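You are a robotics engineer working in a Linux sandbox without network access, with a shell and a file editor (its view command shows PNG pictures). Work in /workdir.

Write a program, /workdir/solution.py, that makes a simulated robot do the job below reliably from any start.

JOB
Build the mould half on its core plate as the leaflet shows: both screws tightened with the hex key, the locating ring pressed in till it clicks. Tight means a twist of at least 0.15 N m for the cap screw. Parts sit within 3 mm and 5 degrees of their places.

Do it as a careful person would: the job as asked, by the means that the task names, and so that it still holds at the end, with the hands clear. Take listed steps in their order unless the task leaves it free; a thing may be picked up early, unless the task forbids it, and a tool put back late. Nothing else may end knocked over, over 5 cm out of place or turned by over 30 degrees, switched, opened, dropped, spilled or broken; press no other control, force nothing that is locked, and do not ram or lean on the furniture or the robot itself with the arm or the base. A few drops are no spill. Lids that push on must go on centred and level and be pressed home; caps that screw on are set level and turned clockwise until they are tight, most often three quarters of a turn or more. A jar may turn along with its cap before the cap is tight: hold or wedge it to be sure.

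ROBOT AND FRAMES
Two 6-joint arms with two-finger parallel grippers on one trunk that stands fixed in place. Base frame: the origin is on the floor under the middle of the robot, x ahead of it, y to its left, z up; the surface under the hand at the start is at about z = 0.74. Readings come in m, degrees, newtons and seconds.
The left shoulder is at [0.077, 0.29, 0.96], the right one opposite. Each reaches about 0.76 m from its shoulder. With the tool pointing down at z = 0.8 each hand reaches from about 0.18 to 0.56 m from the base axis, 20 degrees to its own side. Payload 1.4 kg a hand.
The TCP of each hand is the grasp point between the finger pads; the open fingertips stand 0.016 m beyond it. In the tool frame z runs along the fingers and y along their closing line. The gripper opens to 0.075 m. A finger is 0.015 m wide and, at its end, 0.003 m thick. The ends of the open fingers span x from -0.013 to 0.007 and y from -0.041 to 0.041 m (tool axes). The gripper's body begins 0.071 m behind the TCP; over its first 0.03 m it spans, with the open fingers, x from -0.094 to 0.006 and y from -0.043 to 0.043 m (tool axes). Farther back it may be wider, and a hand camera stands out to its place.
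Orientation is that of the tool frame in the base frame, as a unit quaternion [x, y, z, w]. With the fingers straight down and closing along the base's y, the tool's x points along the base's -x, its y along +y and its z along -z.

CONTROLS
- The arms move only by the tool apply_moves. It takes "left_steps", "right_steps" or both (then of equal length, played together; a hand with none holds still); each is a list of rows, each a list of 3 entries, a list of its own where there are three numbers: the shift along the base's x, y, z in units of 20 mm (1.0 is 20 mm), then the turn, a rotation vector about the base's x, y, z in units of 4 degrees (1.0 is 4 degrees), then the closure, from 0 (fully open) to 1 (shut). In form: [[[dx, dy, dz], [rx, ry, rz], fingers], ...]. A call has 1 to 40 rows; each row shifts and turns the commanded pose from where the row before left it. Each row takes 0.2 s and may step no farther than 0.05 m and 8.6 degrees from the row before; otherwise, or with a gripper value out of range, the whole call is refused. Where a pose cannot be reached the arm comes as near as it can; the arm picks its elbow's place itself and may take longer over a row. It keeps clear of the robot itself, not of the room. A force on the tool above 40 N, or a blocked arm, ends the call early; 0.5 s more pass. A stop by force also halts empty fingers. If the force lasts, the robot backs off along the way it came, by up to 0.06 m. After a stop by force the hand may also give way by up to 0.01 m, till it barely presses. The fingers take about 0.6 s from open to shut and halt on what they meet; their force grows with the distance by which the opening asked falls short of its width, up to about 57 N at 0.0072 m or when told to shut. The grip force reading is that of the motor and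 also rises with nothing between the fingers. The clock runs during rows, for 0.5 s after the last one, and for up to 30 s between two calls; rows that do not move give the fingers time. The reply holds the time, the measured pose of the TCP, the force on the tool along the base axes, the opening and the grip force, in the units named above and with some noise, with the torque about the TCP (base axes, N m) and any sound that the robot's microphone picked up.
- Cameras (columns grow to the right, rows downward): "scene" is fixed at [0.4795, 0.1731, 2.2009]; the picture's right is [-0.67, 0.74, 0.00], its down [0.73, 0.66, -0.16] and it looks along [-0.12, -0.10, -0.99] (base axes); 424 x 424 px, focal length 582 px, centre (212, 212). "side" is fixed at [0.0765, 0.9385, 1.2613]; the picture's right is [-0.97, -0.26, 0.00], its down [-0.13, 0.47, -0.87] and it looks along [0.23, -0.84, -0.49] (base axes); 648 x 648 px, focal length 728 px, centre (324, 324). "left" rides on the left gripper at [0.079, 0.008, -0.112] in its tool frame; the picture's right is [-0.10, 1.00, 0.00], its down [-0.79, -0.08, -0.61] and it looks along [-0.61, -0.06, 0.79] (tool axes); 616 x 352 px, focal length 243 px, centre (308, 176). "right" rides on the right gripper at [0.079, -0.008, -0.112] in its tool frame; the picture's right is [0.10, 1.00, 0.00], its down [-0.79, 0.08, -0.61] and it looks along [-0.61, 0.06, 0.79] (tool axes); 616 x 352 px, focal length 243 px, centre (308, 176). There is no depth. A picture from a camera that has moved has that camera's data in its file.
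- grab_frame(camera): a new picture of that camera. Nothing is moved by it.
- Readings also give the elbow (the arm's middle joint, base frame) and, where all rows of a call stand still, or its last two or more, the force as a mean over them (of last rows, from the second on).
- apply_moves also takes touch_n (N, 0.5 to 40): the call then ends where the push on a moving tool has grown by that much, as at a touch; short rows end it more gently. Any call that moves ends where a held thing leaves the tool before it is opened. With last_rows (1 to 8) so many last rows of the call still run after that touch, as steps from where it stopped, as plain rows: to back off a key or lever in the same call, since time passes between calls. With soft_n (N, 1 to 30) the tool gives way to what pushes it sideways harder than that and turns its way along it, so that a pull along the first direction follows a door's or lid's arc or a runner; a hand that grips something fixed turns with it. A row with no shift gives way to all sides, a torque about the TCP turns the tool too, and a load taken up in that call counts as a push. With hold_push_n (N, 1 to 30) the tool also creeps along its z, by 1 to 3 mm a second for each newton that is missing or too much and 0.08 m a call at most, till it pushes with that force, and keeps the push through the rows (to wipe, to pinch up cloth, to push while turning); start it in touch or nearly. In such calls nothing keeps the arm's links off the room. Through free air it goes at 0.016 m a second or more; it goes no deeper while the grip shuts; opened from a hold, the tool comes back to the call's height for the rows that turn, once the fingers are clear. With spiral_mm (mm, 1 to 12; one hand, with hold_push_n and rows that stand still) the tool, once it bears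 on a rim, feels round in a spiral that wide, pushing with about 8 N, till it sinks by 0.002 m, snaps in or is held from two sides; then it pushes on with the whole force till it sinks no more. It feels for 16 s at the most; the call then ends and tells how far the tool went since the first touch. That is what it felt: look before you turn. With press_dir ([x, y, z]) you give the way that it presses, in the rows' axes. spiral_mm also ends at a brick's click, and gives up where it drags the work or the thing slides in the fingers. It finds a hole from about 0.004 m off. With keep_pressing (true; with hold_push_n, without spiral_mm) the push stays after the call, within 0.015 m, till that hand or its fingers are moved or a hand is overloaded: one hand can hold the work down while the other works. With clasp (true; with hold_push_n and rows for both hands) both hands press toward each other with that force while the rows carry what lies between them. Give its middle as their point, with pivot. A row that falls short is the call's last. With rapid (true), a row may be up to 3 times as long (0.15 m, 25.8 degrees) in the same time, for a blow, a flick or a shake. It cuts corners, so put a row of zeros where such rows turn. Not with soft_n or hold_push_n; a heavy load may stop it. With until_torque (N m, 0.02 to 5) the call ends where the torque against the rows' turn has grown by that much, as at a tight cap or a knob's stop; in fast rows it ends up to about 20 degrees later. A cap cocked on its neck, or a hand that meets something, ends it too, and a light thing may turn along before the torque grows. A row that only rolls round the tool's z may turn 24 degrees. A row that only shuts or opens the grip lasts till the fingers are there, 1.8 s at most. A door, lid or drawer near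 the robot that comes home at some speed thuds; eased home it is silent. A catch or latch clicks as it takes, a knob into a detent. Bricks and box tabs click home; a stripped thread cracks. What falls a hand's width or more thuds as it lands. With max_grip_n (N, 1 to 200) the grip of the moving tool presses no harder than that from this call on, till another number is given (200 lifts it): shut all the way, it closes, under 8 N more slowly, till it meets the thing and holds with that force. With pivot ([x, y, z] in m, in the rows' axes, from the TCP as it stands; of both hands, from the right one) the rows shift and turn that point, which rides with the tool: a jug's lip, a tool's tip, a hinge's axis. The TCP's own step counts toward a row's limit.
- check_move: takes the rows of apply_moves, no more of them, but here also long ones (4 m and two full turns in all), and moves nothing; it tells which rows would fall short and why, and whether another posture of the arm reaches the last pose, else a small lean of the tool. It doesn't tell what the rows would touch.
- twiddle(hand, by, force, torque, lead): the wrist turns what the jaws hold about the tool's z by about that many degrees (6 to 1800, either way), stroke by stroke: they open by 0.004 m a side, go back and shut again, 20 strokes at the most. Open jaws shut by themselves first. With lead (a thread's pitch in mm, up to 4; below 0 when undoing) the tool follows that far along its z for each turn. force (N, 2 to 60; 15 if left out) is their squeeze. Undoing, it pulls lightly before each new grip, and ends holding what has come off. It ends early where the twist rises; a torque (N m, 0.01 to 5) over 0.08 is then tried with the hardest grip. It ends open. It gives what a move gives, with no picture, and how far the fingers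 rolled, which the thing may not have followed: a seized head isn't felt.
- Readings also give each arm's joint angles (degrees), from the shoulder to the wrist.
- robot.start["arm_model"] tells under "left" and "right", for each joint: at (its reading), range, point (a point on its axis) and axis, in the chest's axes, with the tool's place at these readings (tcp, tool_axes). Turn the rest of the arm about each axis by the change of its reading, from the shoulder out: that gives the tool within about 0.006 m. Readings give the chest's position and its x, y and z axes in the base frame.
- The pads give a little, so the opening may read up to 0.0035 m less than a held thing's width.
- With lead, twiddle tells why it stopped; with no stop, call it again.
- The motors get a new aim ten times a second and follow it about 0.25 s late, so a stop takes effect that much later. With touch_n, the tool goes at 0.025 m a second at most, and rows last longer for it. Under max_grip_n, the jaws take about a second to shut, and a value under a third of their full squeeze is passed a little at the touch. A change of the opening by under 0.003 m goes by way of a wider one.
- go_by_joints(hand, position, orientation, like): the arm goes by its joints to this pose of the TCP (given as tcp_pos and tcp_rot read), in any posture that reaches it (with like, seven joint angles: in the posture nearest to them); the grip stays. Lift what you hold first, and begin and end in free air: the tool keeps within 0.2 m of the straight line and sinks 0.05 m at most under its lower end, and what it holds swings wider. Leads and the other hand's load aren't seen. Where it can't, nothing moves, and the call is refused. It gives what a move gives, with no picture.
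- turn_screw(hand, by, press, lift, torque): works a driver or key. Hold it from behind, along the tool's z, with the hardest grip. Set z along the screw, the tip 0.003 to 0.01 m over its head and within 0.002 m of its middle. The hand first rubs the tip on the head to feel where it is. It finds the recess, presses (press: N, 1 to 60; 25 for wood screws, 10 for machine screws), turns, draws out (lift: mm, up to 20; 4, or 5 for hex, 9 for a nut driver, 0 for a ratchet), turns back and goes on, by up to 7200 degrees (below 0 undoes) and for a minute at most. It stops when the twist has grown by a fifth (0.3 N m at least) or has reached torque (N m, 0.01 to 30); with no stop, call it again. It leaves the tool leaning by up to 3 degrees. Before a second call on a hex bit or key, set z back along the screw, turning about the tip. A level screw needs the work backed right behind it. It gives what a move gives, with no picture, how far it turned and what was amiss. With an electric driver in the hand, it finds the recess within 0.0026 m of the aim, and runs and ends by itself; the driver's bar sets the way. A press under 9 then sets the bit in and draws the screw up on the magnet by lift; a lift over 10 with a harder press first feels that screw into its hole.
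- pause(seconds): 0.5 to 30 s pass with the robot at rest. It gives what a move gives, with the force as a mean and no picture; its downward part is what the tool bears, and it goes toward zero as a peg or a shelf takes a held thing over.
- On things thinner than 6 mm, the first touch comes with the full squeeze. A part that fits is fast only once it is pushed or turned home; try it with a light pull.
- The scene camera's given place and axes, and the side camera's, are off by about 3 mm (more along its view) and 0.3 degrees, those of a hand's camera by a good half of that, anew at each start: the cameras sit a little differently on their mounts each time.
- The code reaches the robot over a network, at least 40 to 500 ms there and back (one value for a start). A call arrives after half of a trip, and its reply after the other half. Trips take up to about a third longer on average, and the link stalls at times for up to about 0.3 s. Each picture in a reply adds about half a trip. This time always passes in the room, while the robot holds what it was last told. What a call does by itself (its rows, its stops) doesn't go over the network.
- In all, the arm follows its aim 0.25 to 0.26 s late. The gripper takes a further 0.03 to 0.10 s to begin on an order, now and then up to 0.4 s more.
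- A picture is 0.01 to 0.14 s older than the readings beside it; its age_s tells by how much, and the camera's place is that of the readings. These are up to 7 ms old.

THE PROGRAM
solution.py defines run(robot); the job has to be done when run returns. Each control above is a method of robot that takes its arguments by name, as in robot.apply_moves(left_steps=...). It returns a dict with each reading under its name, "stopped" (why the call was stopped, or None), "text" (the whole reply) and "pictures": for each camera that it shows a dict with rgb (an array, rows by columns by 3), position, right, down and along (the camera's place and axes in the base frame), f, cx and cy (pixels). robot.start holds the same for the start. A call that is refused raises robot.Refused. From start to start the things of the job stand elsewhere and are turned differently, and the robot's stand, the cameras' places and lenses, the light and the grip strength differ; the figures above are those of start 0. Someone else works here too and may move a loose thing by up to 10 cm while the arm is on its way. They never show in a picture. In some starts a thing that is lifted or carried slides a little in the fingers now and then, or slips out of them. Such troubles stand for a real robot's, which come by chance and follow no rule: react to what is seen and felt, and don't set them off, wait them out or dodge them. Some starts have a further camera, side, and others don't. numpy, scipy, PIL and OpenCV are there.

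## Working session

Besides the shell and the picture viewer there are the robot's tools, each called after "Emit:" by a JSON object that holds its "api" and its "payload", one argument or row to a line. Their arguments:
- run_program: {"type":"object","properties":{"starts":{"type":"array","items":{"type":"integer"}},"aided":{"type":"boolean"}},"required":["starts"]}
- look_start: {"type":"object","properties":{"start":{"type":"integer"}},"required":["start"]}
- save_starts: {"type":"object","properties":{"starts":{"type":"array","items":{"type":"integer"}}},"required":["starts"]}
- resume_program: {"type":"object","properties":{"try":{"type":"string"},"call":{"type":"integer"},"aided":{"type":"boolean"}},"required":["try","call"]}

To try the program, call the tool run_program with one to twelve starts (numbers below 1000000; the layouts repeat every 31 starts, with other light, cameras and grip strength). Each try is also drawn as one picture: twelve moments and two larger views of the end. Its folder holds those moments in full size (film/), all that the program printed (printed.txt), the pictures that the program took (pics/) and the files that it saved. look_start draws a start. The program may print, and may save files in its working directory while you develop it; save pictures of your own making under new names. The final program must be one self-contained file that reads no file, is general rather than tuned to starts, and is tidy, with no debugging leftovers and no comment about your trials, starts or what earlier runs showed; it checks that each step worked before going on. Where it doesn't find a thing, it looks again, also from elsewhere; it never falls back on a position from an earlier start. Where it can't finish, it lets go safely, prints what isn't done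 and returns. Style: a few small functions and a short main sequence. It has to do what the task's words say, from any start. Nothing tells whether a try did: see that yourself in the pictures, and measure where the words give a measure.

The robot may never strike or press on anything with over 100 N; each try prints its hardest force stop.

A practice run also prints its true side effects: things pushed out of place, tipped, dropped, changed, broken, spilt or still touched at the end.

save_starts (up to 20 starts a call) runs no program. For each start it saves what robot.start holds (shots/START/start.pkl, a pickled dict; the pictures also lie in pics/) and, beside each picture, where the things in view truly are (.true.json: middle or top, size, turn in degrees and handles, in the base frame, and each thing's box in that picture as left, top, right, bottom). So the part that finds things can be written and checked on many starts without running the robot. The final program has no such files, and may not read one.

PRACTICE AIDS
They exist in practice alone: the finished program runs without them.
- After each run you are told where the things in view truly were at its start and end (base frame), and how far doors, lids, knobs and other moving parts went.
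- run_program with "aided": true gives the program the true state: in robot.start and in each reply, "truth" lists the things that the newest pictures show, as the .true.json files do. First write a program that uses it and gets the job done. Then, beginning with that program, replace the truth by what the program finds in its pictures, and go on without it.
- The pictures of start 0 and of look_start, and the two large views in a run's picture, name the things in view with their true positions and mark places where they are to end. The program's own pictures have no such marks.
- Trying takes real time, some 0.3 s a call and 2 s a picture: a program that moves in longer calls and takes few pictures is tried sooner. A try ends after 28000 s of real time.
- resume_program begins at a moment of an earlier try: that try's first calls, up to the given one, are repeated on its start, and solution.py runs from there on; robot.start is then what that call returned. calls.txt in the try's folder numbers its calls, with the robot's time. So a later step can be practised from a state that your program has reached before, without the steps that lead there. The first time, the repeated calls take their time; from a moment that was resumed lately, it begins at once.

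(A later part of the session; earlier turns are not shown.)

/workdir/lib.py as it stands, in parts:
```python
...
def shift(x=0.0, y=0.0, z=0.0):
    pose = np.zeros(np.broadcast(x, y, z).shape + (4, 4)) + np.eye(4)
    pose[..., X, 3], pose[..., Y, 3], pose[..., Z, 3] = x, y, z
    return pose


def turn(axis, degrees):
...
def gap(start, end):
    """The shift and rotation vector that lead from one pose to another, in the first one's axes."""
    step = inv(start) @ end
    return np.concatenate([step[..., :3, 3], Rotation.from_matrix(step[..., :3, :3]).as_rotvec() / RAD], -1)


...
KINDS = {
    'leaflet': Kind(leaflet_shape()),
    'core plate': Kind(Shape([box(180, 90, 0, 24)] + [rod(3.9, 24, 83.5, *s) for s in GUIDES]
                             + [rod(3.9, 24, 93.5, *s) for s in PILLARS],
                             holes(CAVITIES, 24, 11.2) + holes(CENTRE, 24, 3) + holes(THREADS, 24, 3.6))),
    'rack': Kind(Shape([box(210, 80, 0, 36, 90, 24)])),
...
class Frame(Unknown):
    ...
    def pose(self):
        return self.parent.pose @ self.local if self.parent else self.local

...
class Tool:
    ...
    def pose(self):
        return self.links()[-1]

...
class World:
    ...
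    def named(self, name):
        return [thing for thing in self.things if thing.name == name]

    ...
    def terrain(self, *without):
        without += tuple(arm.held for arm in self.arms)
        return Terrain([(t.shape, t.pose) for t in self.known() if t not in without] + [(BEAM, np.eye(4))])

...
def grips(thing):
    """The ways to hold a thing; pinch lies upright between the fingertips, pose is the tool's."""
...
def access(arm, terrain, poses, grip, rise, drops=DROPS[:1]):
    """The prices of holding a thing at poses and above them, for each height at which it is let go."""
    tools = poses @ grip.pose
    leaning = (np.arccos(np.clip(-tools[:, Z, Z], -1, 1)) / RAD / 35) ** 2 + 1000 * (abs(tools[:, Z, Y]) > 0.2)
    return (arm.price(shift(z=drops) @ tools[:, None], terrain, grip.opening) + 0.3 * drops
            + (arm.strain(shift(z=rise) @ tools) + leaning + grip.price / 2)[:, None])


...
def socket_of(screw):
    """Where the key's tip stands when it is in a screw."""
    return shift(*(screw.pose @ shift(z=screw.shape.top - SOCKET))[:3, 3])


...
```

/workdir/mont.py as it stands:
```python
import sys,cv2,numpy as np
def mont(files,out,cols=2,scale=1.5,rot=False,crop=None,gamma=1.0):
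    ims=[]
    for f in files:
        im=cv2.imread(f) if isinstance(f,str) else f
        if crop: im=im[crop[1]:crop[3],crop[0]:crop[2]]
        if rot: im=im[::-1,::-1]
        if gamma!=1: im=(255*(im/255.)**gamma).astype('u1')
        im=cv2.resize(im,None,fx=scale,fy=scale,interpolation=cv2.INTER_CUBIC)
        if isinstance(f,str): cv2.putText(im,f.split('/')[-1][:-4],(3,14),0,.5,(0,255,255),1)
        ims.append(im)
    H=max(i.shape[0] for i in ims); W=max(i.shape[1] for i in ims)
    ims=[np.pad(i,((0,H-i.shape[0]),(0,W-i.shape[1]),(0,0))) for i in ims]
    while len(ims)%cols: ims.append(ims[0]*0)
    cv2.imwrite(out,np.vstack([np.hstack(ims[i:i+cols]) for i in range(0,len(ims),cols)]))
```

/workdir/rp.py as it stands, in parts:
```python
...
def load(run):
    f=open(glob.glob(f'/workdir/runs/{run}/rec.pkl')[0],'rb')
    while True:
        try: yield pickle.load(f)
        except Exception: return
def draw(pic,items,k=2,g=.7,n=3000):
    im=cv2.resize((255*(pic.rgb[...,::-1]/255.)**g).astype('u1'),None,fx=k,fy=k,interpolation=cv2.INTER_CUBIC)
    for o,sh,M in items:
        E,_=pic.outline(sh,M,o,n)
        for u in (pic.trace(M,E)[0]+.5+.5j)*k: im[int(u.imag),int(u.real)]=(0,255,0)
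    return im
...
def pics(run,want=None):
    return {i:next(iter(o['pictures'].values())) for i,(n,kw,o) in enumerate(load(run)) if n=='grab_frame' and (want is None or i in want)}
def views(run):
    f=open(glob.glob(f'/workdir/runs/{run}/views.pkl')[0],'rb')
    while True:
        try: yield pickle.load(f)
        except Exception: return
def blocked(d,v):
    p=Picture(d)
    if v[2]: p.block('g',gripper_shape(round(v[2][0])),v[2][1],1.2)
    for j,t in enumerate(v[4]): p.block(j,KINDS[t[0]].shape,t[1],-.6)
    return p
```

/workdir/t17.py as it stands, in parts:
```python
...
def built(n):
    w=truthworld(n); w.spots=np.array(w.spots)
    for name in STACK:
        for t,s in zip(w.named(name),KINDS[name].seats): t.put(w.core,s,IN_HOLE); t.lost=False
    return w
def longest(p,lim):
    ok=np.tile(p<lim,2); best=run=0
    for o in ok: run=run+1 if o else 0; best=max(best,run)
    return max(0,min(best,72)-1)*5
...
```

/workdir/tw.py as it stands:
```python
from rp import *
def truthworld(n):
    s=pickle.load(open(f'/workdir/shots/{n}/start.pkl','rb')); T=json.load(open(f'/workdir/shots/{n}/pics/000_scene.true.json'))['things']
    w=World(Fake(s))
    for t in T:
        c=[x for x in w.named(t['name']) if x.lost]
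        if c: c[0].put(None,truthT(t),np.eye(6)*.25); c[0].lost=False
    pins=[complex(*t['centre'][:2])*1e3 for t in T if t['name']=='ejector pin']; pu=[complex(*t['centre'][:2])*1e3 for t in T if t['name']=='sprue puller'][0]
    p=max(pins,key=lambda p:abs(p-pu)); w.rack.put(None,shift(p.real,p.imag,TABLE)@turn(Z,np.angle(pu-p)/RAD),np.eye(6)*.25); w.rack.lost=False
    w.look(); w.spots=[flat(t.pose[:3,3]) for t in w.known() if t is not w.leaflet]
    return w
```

```bash
cd /workdir; cat dev.py x_main.py x_short.py build.py ed.py ev.sh lg.sh
```

```text
import pickle, sys, time, traceback, os
np.set_printoptions(precision=2, suppress=True, linewidth=200)
cv2.setNumThreads(1)
class Rec:
    """dev: records all calls"""
    def __init__(s, robot):
        s.r = robot; s.start = robot.start; s.Refused = robot.Refused; s.f = open('rec.pkl', 'wb'); s.n = 0; s.truth = robot.start.get('truth')
        pickle.dump(('start', {}, robot.start), s.f)
    def __getattr__(s, name):
        def call(**kw):
            out = getattr(s.r, name)(**kw); s.n += 1
            pickle.dump((name, kw, out), s.f); s.f.flush()
            if out.get('truth'): s.truth = out['truth']
            if os.path.exists('/workdir/STOP') or os.path.exists('STOP'): raise KeyboardInterrupt
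            return out
        return call
def devrun(main):
    look = World.look
    def noted(w, arm=None, *a, **k):
        p = look(w, arm, *a, **k); cam = arm.camera if arm else w.overhead
        with open('views.pkl', 'ab') as f:
            pickle.dump((REC[0].n, arm and arm.name, arm and (arm.opening, inv(cam.pose) @ arm.tool.pose), cam.pose, [(t.name, inv(cam.pose) @ t.pose, bool(arm and t is arm.held), t.seen, t.match and t.match[2:], getattr(t.parent, 'name', None)) for t in w.known()]), f)
        return p
    World.look = noted
    def run(robot):
        keep = sys.stdout; sys.stdout = open('out.txt', 'w', buffering=1); t = time.time(); r = REC[0] = Rec(robot)
        try: main(r)
        except BaseException: traceback.print_exc(file=sys.stdout)
        print('END calls', r.n, 'real %.0f cpu %.0f' % (time.time() - t, time.process_time()))
        sys.stdout = keep
    return run
REC = [None]
def log(*a):
    print('[%d]' % (REC[0].n if REC[0] else 0), *a)
def save_state(w, step):
    U = w.belief.unknowns; ref = lambda p: None if p is None else ('tool', [a.tool for a in w.arms].index(p)) if isinstance(p, Tool) else ('u', U.index(p))
    d = dict(step=step, cov=w.belief.cov, spots=w.spots, arms=[{k: getattr(a, k) for k in ('aim', 'closure', 'bias')} | dict(held=ref(a.held), hold=a.hold and tuple(a.hold)) for a in w.arms],
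             U=[{k: (ref(v) if k == 'parent' else {ref(b): s for b, s in v.items()} if k == 'holes' else v) for k, v in vars(u).items() if k in ('value', 'local', 'parent', 'lost', 'fallen', 'fitted', 'holes')} for u in U])
    pickle.dump(d, open('state_%02d_%d.pkl' % (step, REC[0].n), 'wb'))
def load_state(w, d):
    U = w.belief.unknowns; de = lambda r: r and (w.arms[r[1]].tool if r[0] == 'tool' else U[r[1]])
    w.belief.cov, w.spots = d['cov'], d['spots']
    for u, s in zip(U, d['U']): vars(u).update({k: (de(v) if k == 'parent' else {de(b): x for b, x in v.items()} if k == 'holes' else v) for k, v in s.items()})
    for a, s in zip(w.arms, d['arms']): vars(a).update(s); a.held = de(a.held); a.hold = a.hold and Grip(*a.hold)
STATE = None
_persist = persist; STEP = [0]
def persist(w, *a):
    STEP[0] += 1
    if STATE and STEP[0] <= STATE['step']:
        if STEP[0] == 1: load_state(w, STATE)
        return True
    log('=== STEP', STEP[0], a[0].__name__, a[1] if len(a) > 1 and isinstance(a[1], str) else '', 't=%.0f' % max(x.reply['time'] for x in w.arms))
    ok = _persist(w, *a); save_state(w, STEP[0]); return ok
run = devrun(run)
STACK = ('spacer block', 'clamp plate', 'cap screw')
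_withstands = withstands; NW = [0]
def withstands(arm, foot):
    ok = _withstands(arm, foot); NW[0] += ok
    if ok and NW[0] == 2 and int(abs(arm.world.robot.start['left_tcp_pos'][0]) * 1e4) % 3 == 0:
        log('OVERTWIST')
        for angle in key_angle(arm, foot) + np.arange(3, 30, 2):
            sweep(arm, foot, [angle] * 3, 4)
            if abs(arm.reply[arm.name + '_moment'][Z]) > 1.5: break
    return ok
import sys,glob,time,re
src=''.join(open(f).read() for f in sorted(glob.glob('/workdir/src/[a-y]_*.py'))).rstrip()+'\n'
open('/workdir/lib.py','w').write(src+'\n\ndef log(*a): print(*a)\n')
open('/workdir/bak/%s.py'%time.strftime('%d%H%M%S'),'w').write(src)
if sys.argv[1:]==['final']:
    open('/workdir/solution.py','w').write(re.sub(r'(?m)^ *log\(.*\n','',src))
elif len(sys.argv)>1:
    open('/workdir/solution.py','w').write(src+''.join('\n\n'+open(f).read() for f in sys.argv[1:]))
import glob
def _f(a):
    fs=[f for f in glob.glob('/workdir/src/*.py')+['/workdir/dev.py','/workdir/x_main.py'] if a in open(f).read()]
    if len(fs)==1 and open(fs[0]).read().count(a)==1: return fs[0]
    print('EDIT FAILED',fs,a[:90])
def sub(a,b):
    f=_f(a)
    if f: s=open(f).read(); open(f,'w').write(s.replace(a,b))
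def between(a,b,new):
    f=_f(a)
    if f:
        s=open(f).read(); i=s.index(a); j=s.find(b,i+1) if b else len(s)
        if j<0: print('EDIT FAILED end',b); open('/tmp/failed.txt','w').write(new)
        else: open(f,'w').write(s[:i]+new+s[j:])
# events of a run: ev.sh 010 [pattern]
for d in runs/$1*; do echo "## $d $(tail -1 $d/out.txt)"; awk -v P="${2:-HEARD|jolt}" '/=== STEP/{s=$4" "$6" "$7; next} /^\[/{n=$1} (/^\[/ && $0~P) || (!/^\[/ && !/^END/ && !/^ /){l=$0; gsub(/  +/," ",l); if(l!=p) print (s!=ls?"<"s"> ":"") (/^\[/?"":n" ") substr(l,1,75); p=l; ls=s}' $d/out.txt; done
# lg.sh run from to
awk -v a=$2 -v b=$3 '/^\[/{n=substr($1,2)+0} n>=a&&n<=b' runs/$1/out.txt | sed 's/  */ /g; s/\[ /[/g; s/ \]/]/g' | sed -E 's/(-?[0-9]+\.[0-9])[0-9]+/\1/g' | cut -c1-${4:-110}
```

View /workdir/start0/pics/000_side.png

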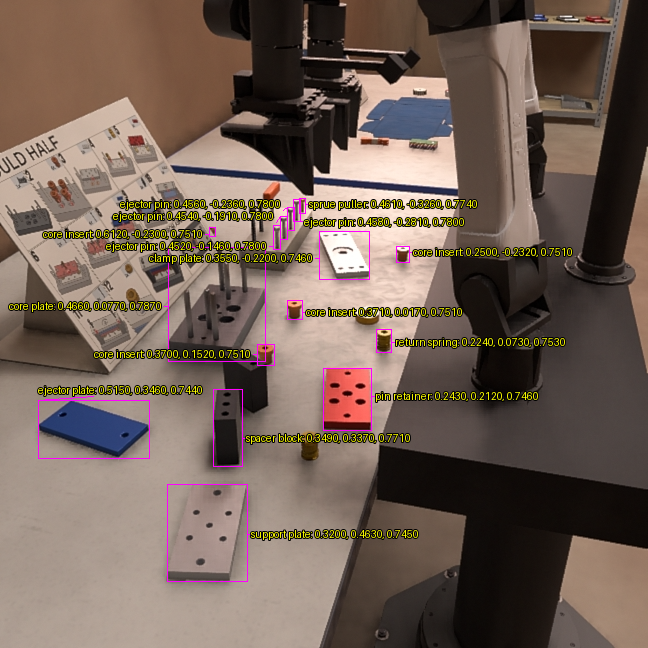

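```bash
cd /workdir; ls runs | tr '\n' ' '; ls runs/011_start13 | head -40; cat smoke.py sm.sh sh.py cr.py t17.py; df -h . | tail -1
```

```text
003_start4 004_start4 005_start0 005_start13 005_start4 005_start5 006_start1 006_start4 007_start34 007_start37 007_start41 007_start47 007_start49 007_start51 007_start52 007_start54 007_start57 007_start60 008_start13 008_start4 009_start13 009_start22 009_start4 010_start1 010_start13 010_start14 010_start17 010_start22 010_start25 010_start4 010_start5 010_start7 010_start9 011_start10 011_start12 011_start13 011_start16 011_start18 011_start20 011_start23 011_start25 011_start29 011_start4 011_start5 011_start6 calls.txt
film
film.png
out.txt
pics
printed.txt
rec.pkl
solution.py
state_01_55.pkl
state_02_78.pkl
state_03_104.pkl
state_04_129.pkl
state_05_153.pkl
state_06_175.pkl
state_07_703.pkl
state_08_1536.pkl
state_09_1548.pkl
state_10_1567.pkl
state_11_1687.pkl
state_12_1687.pkl
state_13_1688.pkl
views.pkl
"""kinematic smoke test: perfect arm, no pictures"""
from tw import *
import traceback
class Refused(Exception): pass
class Kin:
    Refused=Refused
    def __init__(s,w):
        s.w=w; s.start=w.robot.start; s.o=dict(s.start); s.P={a.name:a.tool.shoulder@links(a.aim)[-1] for a in w.arms}; s.t=s.n=s.pics=s.turns=0; s.worst=0; s.low=9999
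    def apply_moves(s,**kw):
        s.n+=1; s.o['stopped']=None; s.o['text']=''; s.o['heard']='click'
        for a in s.w.arms:
            rows=kw.get(a.name+'_steps')
            if rows:
                assert len(rows)<=40; P=s.P[a.name]; s.t+=.5+.2*len(rows)
                for d,r,c in rows:
                    if norm(d)*20>50 or norm(r)*4>8.6: raise Refused('row too long %.0f %.1f %s'%(norm(d)*20,norm(r)*4,[f.name for f in traceback.extract_stack()[-5:-1]]))
                    P[:3,3]+=np.multiply(d,20); P[:3,:3]=Rotation.from_rotvec(np.multiply(r,4*RAD)).as_matrix()@P[:3,:3]
                    q=solve(inv(a.tool.shoulder)@P); over=np.maximum(JOINT_LOW+(0,0,2,0,0,0)-q,q-JOINT_HIGH)
                    if over.max()>s.worst: s.worst=over.max(); s.where=(over.argmax(),[f.name for f in traceback.extract_stack()[-6:-2]])
                s.o[a.name+'_tcp_pos']=P[:3,3]/1e3; s.o[a.name+'_tcp_rot']=Rotation.from_matrix(P[:3,:3]).as_quat()
                s.o[a.name+'_gripper_width']=(G[0].width-1 if c==1 else (1-c)*75)/1e3
        if 'until_torque' in kw:
            s.turns+=1
            if s.turns%6==5: s.o['stopped']='torque'; s.o['left_moment']=s.o['right_moment']=[0,0,.5]
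            else: s.o['left_moment']=s.o['right_moment']=[0,0,0]
        s.o['time']=s.t
        return dict(s.o)
G=[None]; _take=lib.take
def take(arm,thing,grip,*a): G[0]=grip; return _take(arm,thing,grip,*a)
_dn=lib.draw_near
def dn(w,p):
    _dn(w,p); a=w.nearer_arm(p.pose[:3,3]); d=10*[l for l in L if l[0]=='draw near'][-1][1]-22
    p.local=min(p.local@shift(y=np.array([d,-d])),key=lambda q:norm((q-a.tool.shoulder)[:2,3])); p.lost=False
lib.draw_near=dn
lib.take=take; L=[]; lib.log=lambda *a:L.append(a)
for n in map(int,sys.argv[1:]) if sys.argv[1:] else range(31):
    w=truthworld(n); w.spots=np.array(w.spots); L.clear()
    for t in w.missing():
        if t is not w.leaflet: t.put(None,free_stops(w,t,w.terrain(),False)[0],np.eye(6)); t.lost=False
    w.robot=r=Kin(w)
    def look(arm=None,*a,**k):
        r.pics+=1
        for t in w.things: t.seen=True; t.match=Match(np.zeros(6),None,1,1,0)
    w.look=look; lib.World=lambda r:w; t0=time.time()
    import io,contextlib; b=io.StringIO()
    with contextlib.redirect_stdout(b): run(r)
    print(n,[x[:50] for x in dict.fromkeys(b.getvalue().split('\n')) if x and 'is built' not in x],'calls',r.n,'pics',r.pics,'t %.0f cpu %.0f'%(r.t,time.time()-t0),'relays',sum('RELAY' in str(l[-1]) for l in L),[l[3] for l in L if l[0]=='stroke'],[l for l in L if l[0] in('  route','  PRICE')][:3],r.worst>1 and (round(r.worst),r.where),flush=True)
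python build.py; (python smoke.py $(seq 0 15) > /tmp/s1 2>&1 & python smoke.py $(seq 16 30) > /tmp/s2 2>&1; wait); cat /tmp/s1 /tmp/s2 | grep -v "^[0-9]* \[\] calls.*\] \[\] False" | cut -c1-200 | head -30; cat /tmp/s1 /tmp/s2 | wc -l
"""sh.py run n... [-z zoom] [-raw]: pictures with the beliefs drawn in"""
from rp import *
a=sys.argv[2:]; zoom='-z' in a; raw='-raw' in a; N=[int(x) for x in a if x.isdigit()]
P=pics(sys.argv[1],N)
try: V={v[0]:v for v in views(sys.argv[1])}
except Exception: V={}
ims=[]
for n in N:
    if n not in P: continue
    k=3 if zoom else 2
    if n in V and not raw: p=blocked(P[n],V[n]); im=draw(p,[(j,KINDS[t[0]].shape,t[1]) for j,t in enumerate(V[n][4])],k)
    else: im=draw(Picture(P[n]),[],k)
    if zoom: im=im[int(30*k):int(300*k),int(173*k):int(443*k)].copy()
    cv2.putText(im,str(n),(5,25),0,.9,(0,255,255),2); ims.append(im)
mont(ims,'v/a.png',min(len(ims),3 if zoom else 2),.65 if len(ims)>2 or (len(ims)>1 and not zoom) else 1)
"""cr.py run name n..: crops around the nearest-to-centre thing of that name (raw + overlay)"""
from rp import *
def crops(run,name,N,size=260,pad=1.7,sel=None):
    P=pics(run,N); V={v[0]:v for v in views(run) if v[0] in N}; top,bot=[],[]
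    for n in N:
        if n not in V: continue
        p=blocked(P[n],V[n]); c=[t for t in V[n][4] if t[0].startswith(name) and t[1][2,3]>20 and (sel is None or sel(t))]
        if not c: continue
        t=min(c,key=lambda t:abs(p.pixels(t[1][:3,3])-308-120j)-1000*t[2]); p.blockers=p.blockers[:1]
        a,b=(crop(p,KINDS[t[0]].shape,t[1],size,o,pad=pad) for o in (False,True)); cv2.putText(a,str(n),(3,18),0,.6,(0,255,255),2); top.append(a); bot.append(b)
    return top,bot
if __name__=='__main__':
    a=sys.argv; top,bot=crops(a[1],a[2],[int(x) for x in a[3:] if x.isdigit()],sel=(lambda t:t[5] is None) if '-free' in a else None)
    mont(top+([] if '-raw' in a else bot),'v/a.png',min(len(top),6),1)
from tw import *
lib.log=lambda *a:0
def built(n):
    w=truthworld(n); w.spots=np.array(w.spots)
    for name in STACK:
        for t,s in zip(w.named(name),KINDS[name].seats): t.put(w.core,s,IN_HOLE); t.lost=False
    return w
def longest(p,lim):
    ok=np.tile(p<lim,2); best=run=0
    for o in ok: run=run+1 if o else 0; best=max(best,run)
    return max(0,min(best,72)-1)*5
if __name__=='__main__':
  lib.STEEP=(0,10,20,30,38,45,52,58,64,72,80)
  for n in range(31):
    w=built(n); key=w.named('hex key')[0]; T=w.terrain(key); out=[]
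    G=[g for g in grips(key) if g.width==16]
    tk={a.name[0]:[t for t,g in zip(lib.STEEP,G) if access(a,T,key.pose@key.symmetries,g,45).min()<1000] for a in w.arms}
    for s in w.named('cap screw'):
        R=[(longest(access(a,T,socket_of(s)@turn(Z,np.arange(360,0,-5)),g,14)[:,0],1000),a.name[0],t) for a in w.arms for t,g in zip(lib.STEEP,G)]
        out.append('%s %s %s'%(max(R),max(r for r in R if r[2]>=30),max([r for r in R if r[2]>=30 and r[2] in tk[r[1]]] or [0])))
    print(n,{k:max(v or [-1]) for k,v in tk.items()},' | '.join(out).replace("'",'').replace(', ',','))
/dev/vda        252G  8.4G   73G  11% /
```

```bash
cd /workdir; cat tw.py rp.py; python build.py; python - <<'EOF'
from t17 import *
lib.STEEP=(0,10,20,30,38,45,52,58,64,72)
for n in range(31):
    w=built(n); key=w.named('hex key')[0]; T=w.terrain(key)
    G=[g for g in grips(key) if g.width==16]
    out=[]
    for s in w.named('cap screw'):
        out.append(' '.join('%3d'%max(longest(access(a,T,socket_of(s)@turn(Z,np.arange(360,0,-5)),g,14)[:,0],1000) for a in w.arms[1:]) for g in G)+' L%3d'%max(longest(access(w.arms[0],T,socket_of(s)@turn(Z,np.arange(360,0,-5)),g,14)[:,0],1000) for g in G[3:]))
    tk=''.join('x' if access(w.arms[1],T,key.pose@key.symmetries,g,45).min()<1000 else '.' for g in G)
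    print('%2d'%n,tk,' | '.join(out))
EOF
```

```text
from rp import *
def truthworld(n):
    s=pickle.load(open(f'/workdir/shots/{n}/start.pkl','rb')); T=json.load(open(f'/workdir/shots/{n}/pics/000_scene.true.json'))['things']
    w=World(Fake(s))
    for t in T:
        c=[x for x in w.named(t['name']) if x.lost]
        if c: c[0].put(None,truthT(t),np.eye(6)*.25); c[0].lost=False
    pins=[complex(*t['centre'][:2])*1e3 for t in T if t['name']=='ejector pin']; pu=[complex(*t['centre'][:2])*1e3 for t in T if t['name']=='sprue puller'][0]
    p=max(pins,key=lambda p:abs(p-pu)); w.rack.put(None,shift(p.real,p.imag,TABLE)@turn(Z,np.angle(pu-p)/RAD),np.eye(6)*.25); w.rack.lost=False
    w.look(); w.spots=[flat(t.pose[:3,3]) for t in w.known() if t is not w.leaflet]
    return w
import os; os.environ['OPENBLAS_NUM_THREADS']='1'
import lib; from lib import *; import pickle,json,time,sys,glob
from mont import mont
np.set_printoptions(precision=2,suppress=True,linewidth=190,legacy='1.25'); cv2.setNumThreads(1)
def load(run):
    f=open(glob.glob(f'/workdir/runs/{run}/rec.pkl')[0],'rb')
    while True:
        try: yield pickle.load(f)
        except Exception: return
def draw(pic,items,k=2,g=.7,n=3000):
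    im=cv2.resize((255*(pic.rgb[...,::-1]/255.)**g).astype('u1'),None,fx=k,fy=k,interpolation=cv2.INTER_CUBIC)
    for o,sh,M in items:
        E,_=pic.outline(sh,M,o,n)
        for u in (pic.trace(M,E)[0]+.5+.5j)*k: im[int(u.imag),int(u.real)]=(0,255,0)
    return im
def drawall(w,pic,cam,k=2): return draw(pic,[(t,t.shape,inv(cam.pose)@t.pose) for t in w.known()],k)
def truthT(t): return shift(t['centre'][0]*1e3,t['centre'][1]*1e3,t['foot_top_z'][0]*1e3)@turn(Z,t['yaw'])
class Fake:
    def __init__(s,start): s.start=s.cur=start
    def grab_frame(s,camera): return s.cur
def replay(run):
    L=load(run); r=Fake(next(L)[2]); w=World(r); arms={a.name:a for a in w.arms}
    for n,kw,o in L:
        if n=='grab_frame': r.cur=o; yield w,arms.get(kw['camera'])
        else:
            for a in w.arms:
                if a.name+'_steps' in kw: a.note(o); a.aim=a.tool.joints
def crop(p,sh,M,size=330,over=True,g=.6,pad=1.25):
    u=p.pixels(carry(M,sh.corners)); c=complex(u.real.max()+u.real.min(),u.imag.max()+u.imag.min())/2; k=size/(pad*max(np.ptp(u.real),np.ptp(u.imag)))
    im=cv2.warpAffine((255*(p.rgb[...,::-1]/255.)**g).astype('u1'),np.array([[k,0,size/2-k*c.real],[0,k,size/2-k*c.imag]]),(size,size),flags=cv2.INTER_CUBIC)
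    if over:
        for v in (p.trace(M,p.outline(sh,M,None,3000)[0])[0]-c)*k+size/2*(1+1j): cv2.circle(im,(round(v.real),round(v.imag)),0,(0,255,0),-1)
    return im
def pics(run,want=None):
    return {i:next(iter(o['pictures'].values())) for i,(n,kw,o) in enumerate(load(run)) if n=='grab_frame' and (want is None or i in want)}
def views(run):
    f=open(glob.glob(f'/workdir/runs/{run}/views.pkl')[0],'rb')
    while True:
        try: yield pickle.load(f)
        except Exception: return
def blocked(d,v):
    p=Picture(d)
    if v[2]: p.block('g',gripper_shape(round(v[2][0])),v[2][1],1.2)
    for j,t in enumerate(v[4]): p.block(j,KINDS[t[0]].shape,t[1],-.6)
    return p
 0 xxxxxxx...   0   0   0   0  40  80  95 110 115 125 L180 |   0   0  80 130 140 145 145 145 145 145 L145
 1 xxxxxxxxx.   0   0   0 115 125 135 140 145 145 145 L165 |   0   0 135 145 155 155 155 150 145 145 L130
 2 xxxxxxxxx.  75 230 195 180 175 165 165 155 155 145 L145 | 235 225 215 195 185 175 165 165 155 145 L110
 3 xxxxxxxx..   0   0   0  60 100 120 120 130 130 140 L120 |  65 230 190 180 170 170 160 160 155 150 L150
 4 xxxxxx.... 240 230 210 190 180 170 165 160 155 150 L155 |   0   0   0 100 120 130 130 140 140 140 L170
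 5 xxxxxxxxx.   0   0 100 130 140 140 150 150 150 140 L180 | 235 225 215 195 185 175 165 165 155 145 L145
 6 xxxxxxxxxx   0   0   0   0   0   0   0   0  25  60 L130 |   0   0   0   0   0  30  70  90 100 110 L180
 7 xxxxxxxx..   0   0  85 130 140 145 145 145 145 145 L130 | 240 230 220 200 190 180 170 165 155 145 L150
 8 xxxxxxxxx. 240 230 215 190 180 175 165 160 155 145 L155 |   0   0   0 105 125 130 140 140 140 140 L130
 9 xxxxxx....   0   0 125 145 150 150 150 150 145 145 L165 |  75 230 195 180 170 170 160 160 150 150 L135
10 xxxxxxxx..   0   0   0  65 100 120 125 130 130 140 L100 |   0   0   0   0  70  90 110 120 120 130 L140
11 xxxxxxxxx.   5  75 145 155 155 155 155 155 150 145 L135 |   0   0   0  65 105 115 125 130 135 135 L155
12 ..........   0   0   0 100 120 130 140 140 140 140 L140 |   0   0   0   0   0  30  70  85 100 110 L155
13 xxxxxxx...   0   0 130 145 150 150 150 150 150 145 L145 | 240 230 220 200 185 175 170 165 155 145 L185
14 xxxxxxxxx.   0   0 130 150 150 150 150 150 150 150 L115 | 240 230 220 205 190 180 175 165 155  60 L140
15 x.xxxxxxx.  65 230 190 175 175 165 165 155 155 145 L120 |   0   0 130 150 150 150 150 150 150 150 L145
16 xxxxxxxxx. 245 235 215 205 185 175 165 155  55  30 L115 | 240 230 210 190 180 170 170 160 160 150 L  0
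17 xxx.......   0   0   0  35  90 105 115 125 130 135 L180 |  10  80 150 155 160 155 155 150 150 150 L145
18 ..........   0   0   0   0  75 100 115 120 125 130 L130 |   0   0   0   0   0   0  60  80  90 105 L155
19 xxxxxxxxx.  60 230 185 175 170 165 165 155 155 145 L175 |   0   0  40 115 135 140 140 145 145 145 L135
20 xxxxxx....   0   0  95 135 145 145 145 145 145 145 L120 |   0   0   0   0  40  80 100 110 115 125 L135
21 xxxxxxxx..   0   0   0  35  90 105 120 125 130 135 L120 |  80 230 195 180 175 170 165 160 155 145 L145
22 xxxxxxxxx. 240 230 220 210 190 180 170 160 150  60 L120 | 240 230 205 185 180 170 165 160 155 150 L150
23 xxxxxxxxx.   0   0   0   0  25  75  95 105 115 120 L120 |   0   0   0   0   0  25  65  85  95 110 L150
24 xxxxxxxxx.   0   0   0  60 100 115 125 130 130 135 L140 |   0   0 135 145 150 150 150 150 150 145 L115
25 xxxxxxxxx. 240 230 220 200 190 180 170 160 150  35 L135 | 235 230 205 185 175 170 165 160 155 145 L170
26 ....xxxxx.   0   0   0   0   0  65  90 100 110 120 L125 |   0   0 130 150 150 150 150 150 150 150 L155
27 xxxxxxx... 240 230 215 190 180 175 165 165 155 145 L120 |  15 130 160 160 160 160 155 155 150 150 L145
28 xxxxxxxxxx   0   0   0   0  30  70  90 110 110 120 L165 |   0   0 145 155 155 155 155 155 150 145 L150
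29 ......xx..   0   0   0   0   0  65  85 100 110 120 L120 |   0   0   0  90 115 125 130 135 140 140 L 80
30 xxxxxxxxx.  65 230 190 175 175 165 165 155 155 145 L115 |   0   0 140 150 150 150 150 150 150 150 L145
```

```bash
cd /workdir; for s in 12 20 23 16; do echo "## $s"; grep -E "spacer|leaflet|STEP" runs/011_start$s/out.txt | sed 's/  */ /g' | sed -E 's/(-?[0-9]+\.[0-9])[0-9]+/\1/g' | cut -c1-110 | head -22; done
```

```text
## 12
[0] === STEP 1 get_bearings t=0
[1] found leaflet [710.6 -9.9 738. ] [0. 0. 1.] None
[1] found spacer block [424.6 436.8 740. ] [0. 0. 1.] [0.9 1. 0.1 ]
[1] found spacer block [524.6 267.6 740. ] [0. 0. 1.] [0.9 1. 0.0]
[37] LOST spacer block [ 0.1 0.9 28.6]
[53] found spacer block [ 363.4 -603.9 740. ] [0. 0. 1.] [0.3 1. 3.1]
[53] === STEP 2 install spacer block t=102
[53] plan spacer block left tilt 0 x 0 w 56 price 3.7 take 0.1 use 2.4 
the spacer block slipped out of the fingers
[66] found spacer block [528.1 268.5 740. ] [0. 0. 1.] [0.9 1. 0.3]
[66] plan spacer block left tilt 30 x 0 w 56 price 3.8 take 0.8 use 2.4 
[91] === STEP 3 install spacer block t=177
[91] plan spacer block right tilt 38 x 0 w 56 price 3.6 take 1.3 use 2.2 
[94] LOST spacer block [ 0.3 0.7 23.4]
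the spacer block is not where it was
[100] found spacer block [426.6 437.4 740. ] [0. 0. 1.] [0.8 1. 0.0]
[100] plan spacer block left tilt 38 x 0 w 56 price 6.2 take 2.6 use 2.2 
the spacer block cannot be lined up
[135] plan spacer block right tilt 38 x 0 w 56 price 3.5 take 1.3 use 2.2 
[138] LOST spacer block [ 0.2 0.8 19.0]
[138] revisit spacer block core plate False [0.1 0.9 5.7]
[138] found spacer block [438.3 -69.7 740. ] [0. 0. 1.] [ 0.8 1. 37.1]
## 20
[0] === STEP 1 get_bearings t=0
[1] found leaflet [659.4 340.9 738. ] [0. 0. 1.] None
[1] found spacer block [436.7 373.7 740. ] [0. 0. 1.] [0.6 1. 1.0]
[117] found spacer block [250.0 -32.9 740. ] [0. 0. 1.] [0.5 1. 0.0]
[117] === STEP 2 install spacer block t=202
[117] plan spacer block left tilt 38 x 0 w 24 price 9.6 take 3.5 use 6.2 
[136] === STEP 3 install spacer block t=235
[136] plan spacer block right tilt 20 x 0 w 56 price 4.3 take 1.9 use 1.6 
[139] LOST spacer block [0.0 0.9 0.2]
the spacer block is not where it was
[143] found spacer block [203.4 185.6 768. ] [-0.2 -0.9 0. ] [0.5 0.5 0.0]
no arm can bring the spacer block to its place
no arm can bring the spacer block to its place
no arm can bring the spacer block to its place
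no arm can bring the spacer block to its place
no arm can bring the spacer block to its place
no arm can bring the spacer block to its place
[143] === STEP 4 free_hands t=256
[143] === STEP 5 park_arms t=256
Not done: fitting the spacer block, fitting the clamp plate, fitting the cap screw, fitting the cap screw, tig
## 23
[0] === STEP 1 get_bearings t=0
[1] found leaflet [698.0 -31.7 738. ] [0. 0. 1.] None
[1] found spacer block [637.7 493.2 740. ] [0. 0. 1.] [0.7 1. 0.7]
[4] found spacer block [476.1 308.0 740. ] [0. 0. 1.] [0.7 1. 1.0]
[57] === STEP 2 install spacer block t=99
[57] plan spacer block left tilt 64 x 0 w 24 price 13.5 take 3.9 use 6.8 
[60] LOST spacer block [0.1 0.6 2.3]
the spacer block is not where it was
[64] found spacer block [612.1 485.1 768. ] [0.8 0.5 0. ] [ 0.5 1. 11.3 ]
[64] plan spacer block left tilt 135 x 0 w 24 price 33.1 take 4.4 use 6.8 RELAY [422.6 -33.7 768. ]
[68] LOST spacer block [0.0 0.7 0.0]
the spacer block is not where it was
[70] found spacer block [625.9 502.9 740. ] [0. 0. 1.] [0.9 1. 0.1]
[70] plan spacer block left tilt 64 x 0 w 24 price 13.6 take 3.9 use 6.8 
[72] jolt spacer block [ 9.4 -3.1 1.1 0.0 0.0 -0.6] [0.1 0.9 ]
[92] === STEP 3 install spacer block t=160
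[92] plan spacer block left tilt 30 x 0 w 56 price 2.4 take 0.8 use 1.6 
[94] jolt spacer block [-1.0 14.3 0.9 -0.0 0.0 0.0] [0.3 0.9]
the spacer block is not where it was
[94] plan spacer block left tilt 30 x 0 w 56 price 2.5 take 0.9 use 1.6 
[119] === STEP 4 install clamp plate t=206
[168] === STEP 5 install cap screw t=285
## 16
[0] === STEP 1 get_bearings t=0
[1] found leaflet [ 464.7 -458.0 738. ] [0. 0. 1.] None
[1] found spacer block [506.4 22.8 740. ] [0. 0. 1.] [0.8 1. 0.4]
[49] found spacer block [ 710.8 -228.6 740. ] [0. 0. 1.] [0.6 1. 0.9]
[146] === STEP 2 install spacer block t=289
[146] plan spacer block right tilt 30 x 0 w 56 price 2.9 take 1.5 use 0.7 
[156] jolt spacer block [ 1.0 0.0 -4.8 -0.0 -0.8 0.1] [0.3 0.7]
[168] === STEP 3 install spacer block t=336
[168] plan spacer block right tilt 52 x 0 w 56 price 10.3 take 2.9 use 0.8 
[181] jolt spacer block [ 0.2 0.1 -2.2 -0.0 0.7 0.0] [0.2 0.7]
[202] === STEP 4 install clamp plate t=431
[222] === STEP 5 install cap screw t=469
[247] === STEP 6 install cap screw t=518
[267] === STEP 7 tighten t=559
[650] === STEP 8 tighten t=1812
[1512] === STEP 9 free_hands t=4682
[1529] === STEP 10 install locating ring t=4723
[1546] === STEP 11 press_ring t=4756
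[1556] === STEP 12 free_hands t=4776
[1556] === STEP 13 park_arms t=4776
```

```bash
cd /workdir; sh lg.sh 011_start12 1 140 100 | head -70; python - <<'EOF'
from rp import *
print([(v[0],v[1]) for v in views('011_start12') if v[0]<56])
EOF
```

```text
[1] found leaflet [710.6 -9.9 738.] [0. 0. 1.] None
[1] found core plate [504.7 69.9 740.] [0. 0. 1.] [0.7 1. 0.0]
[1] found rack [574.7 -105.3 740.] [0. 0. 1.] [0.7 1. 1.3]
[1] found ejector plate [567.2 427.9 740.] [0. 0. 1.] [0.8 1. 0.0]
[1] found support plate [386.2 44.5 740.] [0. 0. 1.] [0.7 0.6 0.3]
[1] found spacer block [424.6 436.8 740.] [0. 0. 1.] [0.9 1. 0.1]
[1] found spacer block [524.6 267.6 740.] [0. 0. 1.] [0.9 1. 0.0]
[1] found locating ring [448.3 -94.8 740.] [0. 0. 1.] [0.8 1. 0.3]
[1] found core insert [379.0 -173.4 740.] [0. 0. 1.] [1. 1. 0.0]
[1] found core insert [474.6 -190.3 740.] [0. 0. 1.] [0.9 1. 0.1]
[1] found core insert [544.4 -376.5 740.] [0. 0. 1.] [0.9 1. 0.0]
[1] found core insert [491.4 -395.3 740.] [0. 0. 1.] [0.9 1. 0.1]
[1] found return spring [318.2 -25.6 740.] [0. 0. 1.] [0.9 1. 0.0]
[1] found return spring [481.3 369.8 740.] [0. 0. 1.] [0.9 1. 0.2]
[4] found pin retainer [337.3 377.4 740.] [0. 0. 1.] [0.8 1. 0.1]
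[37] LOST spacer block [0.1 0.9 28.6]
[37] LOST locating ring [0.1 1. 1.0]
[39] LOST support plate [0.2 1. 1.5]
[41] found clamp plate [393.3 77.9 740.] [0. 0. 1.] [0.7 0.5 0.1]
[43] found support plate [390.8 270.8 740.] [0. 0. 1.] [0.7 0.7 29.0]
[47] found locating ring [451.9 -93.6 740.] [0. 0. 1.] [0.7 1. 0.0]
[49] LOST core insert [0.2 1. 0.8]
[49] LOST core insert [0.2 1. 1.7]
[49] found core insert [553.2 -374.0 740.] [0. 0. 1.] [0.8 1. 0.4]
[49] found core insert [500.2 -393.2 740.] [0. 0. 1.] [0.8 1. 0.0]
[53] found spacer block [363.4 -603.9 740.] [0. 0. 1.] [0.3 1. 3.1]
[53] === STEP 2 install spacer block t=102
[53] plan spacer block left tilt 0 x 0 w 56 price 3.7 take 0.1 use 2.4 
[56] LOST support plate [0.2 0.8 8.5]
[56] found support plate [387.4 268.1 740.0] [0. 0. 1.] [0.9 0.8 0.]
[61] width 55.6 [-0.3 -0.7 -1.0 0.0 0.2 0.2]
[62] SLIP [428.6 437.6 768.8] stopped in row 6 (left hand): the held thing left the tool; the comman
[62] TROUBLE
the spacer block slipped out of the fingers
[64] LOST return spring [0.1 1. 0.0]
[66] found spacer block [528.1 268.5 740.] [0. 0. 1.] [0.9 1. 0.3]
[66] found return spring [484.0 370.6 740.] [0. 0. 1.] [0.9 1. 0.0]
[66] plan spacer block left tilt 30 x 0 w 56 price 3.8 take 0.8 use 2.4 
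[72] width 55.7 [0.2 -0.4 -0.9 0.1 -0.2 0.1]
[74] hold True [0.9 0.8 25.1] [-0.7 0.3 -1.5 0.2 0.1 0.1]
[82] line 3 [0.0 -1.0 -0.6 -0.1 -0.2 0.0]
[83] sink to 63 [0.7 -0.4 61.9 0.0 0.0 -0.1]
[84] sink to 37 [-0.8 -0.6 36.3 0.2 0.1 0.0]
[85] sink to 11 [-0.0 -0.1 14.9 0.4 0.1 -0.0]
[86] wiggled [-0.5 -0.4 13.4 0.3 0.0 0.0]
[87] sink to -1 [0.2 0.1 1.7 0.5 0.0 -0.1]
[91] left True [0.8 0.9 1.9] [-0.1 -0. 0.0 0.1 0.0 0.0]
[91] === STEP 3 install spacer block t=177
[91] plan spacer block right tilt 38 x 0 w 56 price 3.6 take 1.3 use 2.2 
[94] LOST spacer block [0.3 0.7 23.4]
[94] confirm False [0.3 0.7 23.4] [-0. -0. -0. -0. 0. -0.]
the spacer block is not where it was
[100] found spacer block [426.6 437.4 740.] [0. 0. 1.] [0.8 1. 0.0]
[100] plan spacer block left tilt 38 x 0 w 56 price 6.2 take 2.6 use 2.2 
[108] width 55.9 [0.3 -0.8 -1.1 -0. -0.1 -0.2]
[114] LOST locating ring [0.2 0.6 0.2]
[124] TROUBLE
the spacer block cannot be lined up
[135] left True [0.9 0.7 0.2] [-2.3 0.1 0. -0. 0. -0.1]
[135] plan spacer block right tilt 38 x 0 w 56 price 3.5 take 1.3 use 2.2 
[138] LOST rack [0.1 0.9 9.0]
[138] LOST core insert [0.0 1. 1.2]
[138] LOST core insert [0.0 1. 0.0]
[138] LOST spacer block [0.2 0.8 19.0]
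[138] revisit spacer block core plate False [0.1 0.9 5.7]
[138] found spacer block [438.3 -69.7 740.] [0. 0. 1.] [0.8 1. 37.1]
[138] found core insert [394.2 -177.5 740.] [0. 0. 1.] [0.8 1. 2.0]
[138] confirm True [0.8 1. 37.1] [9.3 5.0 0.0 -0.0 -0.0 179.9]
the spacer block is not where it was
[138] plan spacer block right tilt 38 x 0 w 56 price 4.1 take 1.8 use 2.3 
[(1, None), (4, None), (6, 'left'), (8, 'left'), (10, 'left'), (12, 'left'), (14, 'left'), (16, 'left'), (18, 'left'), (20, 'left'), (22, 'left'), (24, 'left'), (26, 'left'), (28, 'left'), (30, 'left'), (32, 'left'), (35, 'right'), (37, 'right'), (39, 'right'), (41, 'right'), (43, 'right'), (45, 'right'), (47, 'right'), (49, 'right'), (51, 'right'), (53, 'right')]
```

```bash
cd /workdir; python sh.py 011_start12 6 35 37 39 41 43; python - <<'EOF'
from rp import *
s=next(load('011_start12'))[2]
for t in s['truth']: print(t['name'],t['centre'],t['yaw'])
for v in views('011_start12'):
    if v[0]<56: print(v[0],v[1],' '.join('%s:%s%.2f/%.0f'%(t[0][:4]+t[0].split()[-1][:1],{True:'',False:'F',None:'?'}[t[3]],t[4][0],t[4][2]) for t in v[4] if t[4] and t[3] is not None and t[0] not in('ejector pin','cap screw','sprue puller','leaflet')))
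EOF
```

```text
core plate [0.509, 0.072, 0.787] -97.0
support plate [0.392, 0.268, 0.745] 0.0
pin retainer [0.344, 0.377, 0.746] -108.0
ejector plate [0.573, 0.429, 0.744] -129.0
clamp plate [0.398, 0.077, 0.746] -97.0
core insert [0.553, -0.374, 0.751] -57.0
ejector pin [0.579, -0.103, 0.78] -95.0
core insert [0.482, -0.188, 0.751] 165.0
ejector pin [0.575, -0.148, 0.78] -95.0
core insert [0.387, -0.171, 0.751] 74.0
ejector pin [0.571, -0.192, 0.78] -95.0
core insert [0.5, -0.393, 0.751] 164.0
ejector pin [0.567, -0.237, 0.78] -95.0
sprue puller [0.563, -0.282, 0.774] -95.0
return spring [0.327, -0.025, 0.753] 35.0
spacer block [0.531, 0.268, 0.771] 133.0
1 None corep:0.71/0 rackr:0.73/1 ejecp:0.84/0 suppp:0.76/0 spacb:0.91/0 spacb:0.90/0 locar:0.80/0 corei:1.00/0 corei:0.99/0 corei:0.93/0 corei:0.90/0 retus:0.96/0 retus:0.91/0
4 None corep:0.74/0 rackr:0.73/0 pin r:0.84/0 ejecp:0.85/0 suppp:0.72/1 spacb:0.91/0 spacb:0.91/0 locar:0.82/0 corei:1.00/0 corei:0.98/0 corei:0.93/0 corei:0.90/0 retus:0.96/0 retus:0.84/0 hex k:0.48/1
6 left corep:0.85/3 spacb:0.96/0 locar:0.84/2 corei:0.91/4
8 left corep:0.85/3 suppp:0.38/2
10 left corep:0.88/3 rackr:0.87/28 suppp:0.51/9
12 left corep:0.83/1 suppp:0.77/1 spacb:0.99/0 locar:0.91/0
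14 left corep:0.87/1 suppp:0.55/4 retus:0.88/5
16 left corep:0.86/3 locar:0.89/0 corei:0.92/0 corei:0.89/1
18 left corep:0.81/2 suppp:0.64/2 locar:0.84/0 corei:0.86/0 retus:0.97/1
20 left corep:0.87/1 ejecp:0.69/4 suppp:0.59/1 spacb:0.86/2 retus:0.91/1
22 left ejecp:0.88/3 spacb:0.86/1 spacb:0.97/2 retus:0.96/1
24 left 
26 left pin r:0.97/4 spacb:0.95/2
28 left pin r:0.97/2 spacb:0.95/0 retus:1.00/0
30 left pin r:0.81/1 suppp:0.57/2 spacb:0.82/0 spacb:0.92/1
32 left suppp:0.55/1 retus:0.99/2
35 right corep:0.81/22
37 right corep:0.37/25
39 right corep:0.41/19 retus:0.38/12
41 right corep:0.85/17 rackr:0.46/1 clamp:0.75/0
43 right corep:0.45/16 suppp:0.72/29
45 right corep:0.55/34 clamp:0.75/5
47 right corep:0.72/13 rackr:0.92/22 clamp:0.83/13 locar:0.76/0 retus:0.82/13
49 right rackr:0.89/42 locar:0.84/34 corei:0.37/0 corei:0.89/0 corei:0.83/0 hex k:0.92/4
51 right corei:0.90/5 corei:0.89/22
53 right spacb:0.37/3
```

View /workdir/v/a.png

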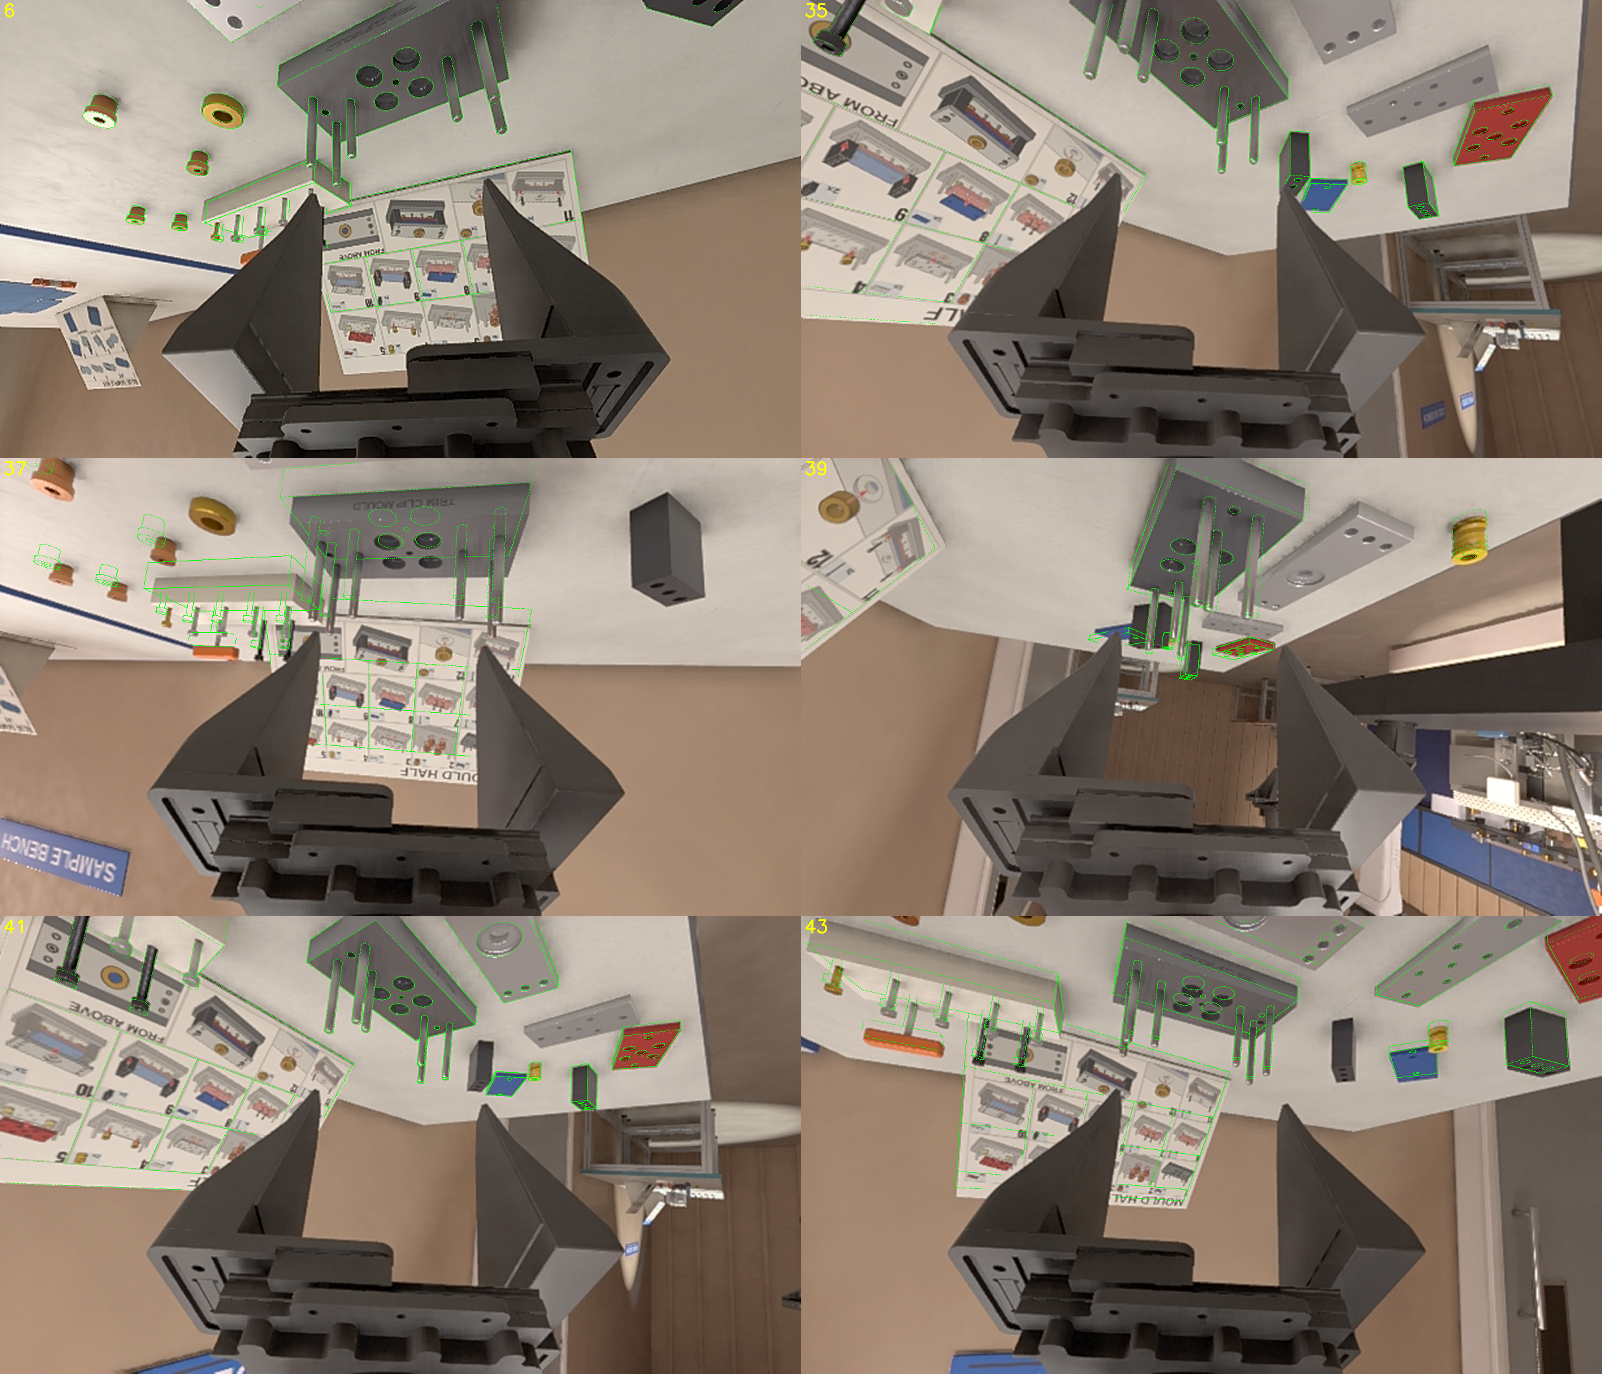

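```bash
cd /workdir; python - <<'EOF'
from cr import *
ims=[]
for run,n,pos in (('011_start12',53,(363,-604)),('011_start20',117,(250,-33)),('011_start20',143,(203,186)),('011_start23',60,None),('011_start23',64,(612,485)),('011_start20',4,None)):
    P=pics(run,[n]); V={v[0]:v for v in views(run) if v[0]==n}[n]
    p=blocked(P[n],V); im=draw(p,[(j,KINDS[t[0]].shape,t[1]) for j,t in enumerate(V[4])],2 if V[1] else 4)
    if not V[1]: im=im[500:1204,400:1632].copy()
    cv2.putText(im,run[4:]+' '+str(n),(5,25),0,.9,(0,255,255),2); ims.append(im)
mont(ims,'v/a.png',2,.62)
import glob
O=[]
for f in sorted(glob.glob('runs/01[01]*/state_0[4]_*.pkl')):
    d=pickle.load(open(f,'rb')); U=d['U']
    for k in (0,6): O.append(np.r_[U[k+1]['value'],U[k+2]['value'],gap(shift(60,300*(1 if k==0 else -1),960),U[k]['local'])])
O=np.array(O); print(len(O)); print(O.mean(0)); print(O.std(0)); print(abs(O-O.mean(0)).max(0))
EOF
```

```text
40
[ 0.07  0.12 -0.08 -0.37  0.15 -0.56  0.    0.05  0.05  0.35  0.46  0.3  -1.72  1.09 -1.07  0.09 -0.86  0.  ]
[0.77 0.4  0.47 2.41 1.69 2.58 0.   0.01 0.03 0.12 0.19 0.   7.85 3.05 1.7  0.19 0.35 0.01]
[ 1.88  1.13  1.43  6.35  3.36  5.49  0.    0.03  0.07  0.24  0.74  0.   23.35  6.85  4.37  0.58  0.86  0.02]
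```

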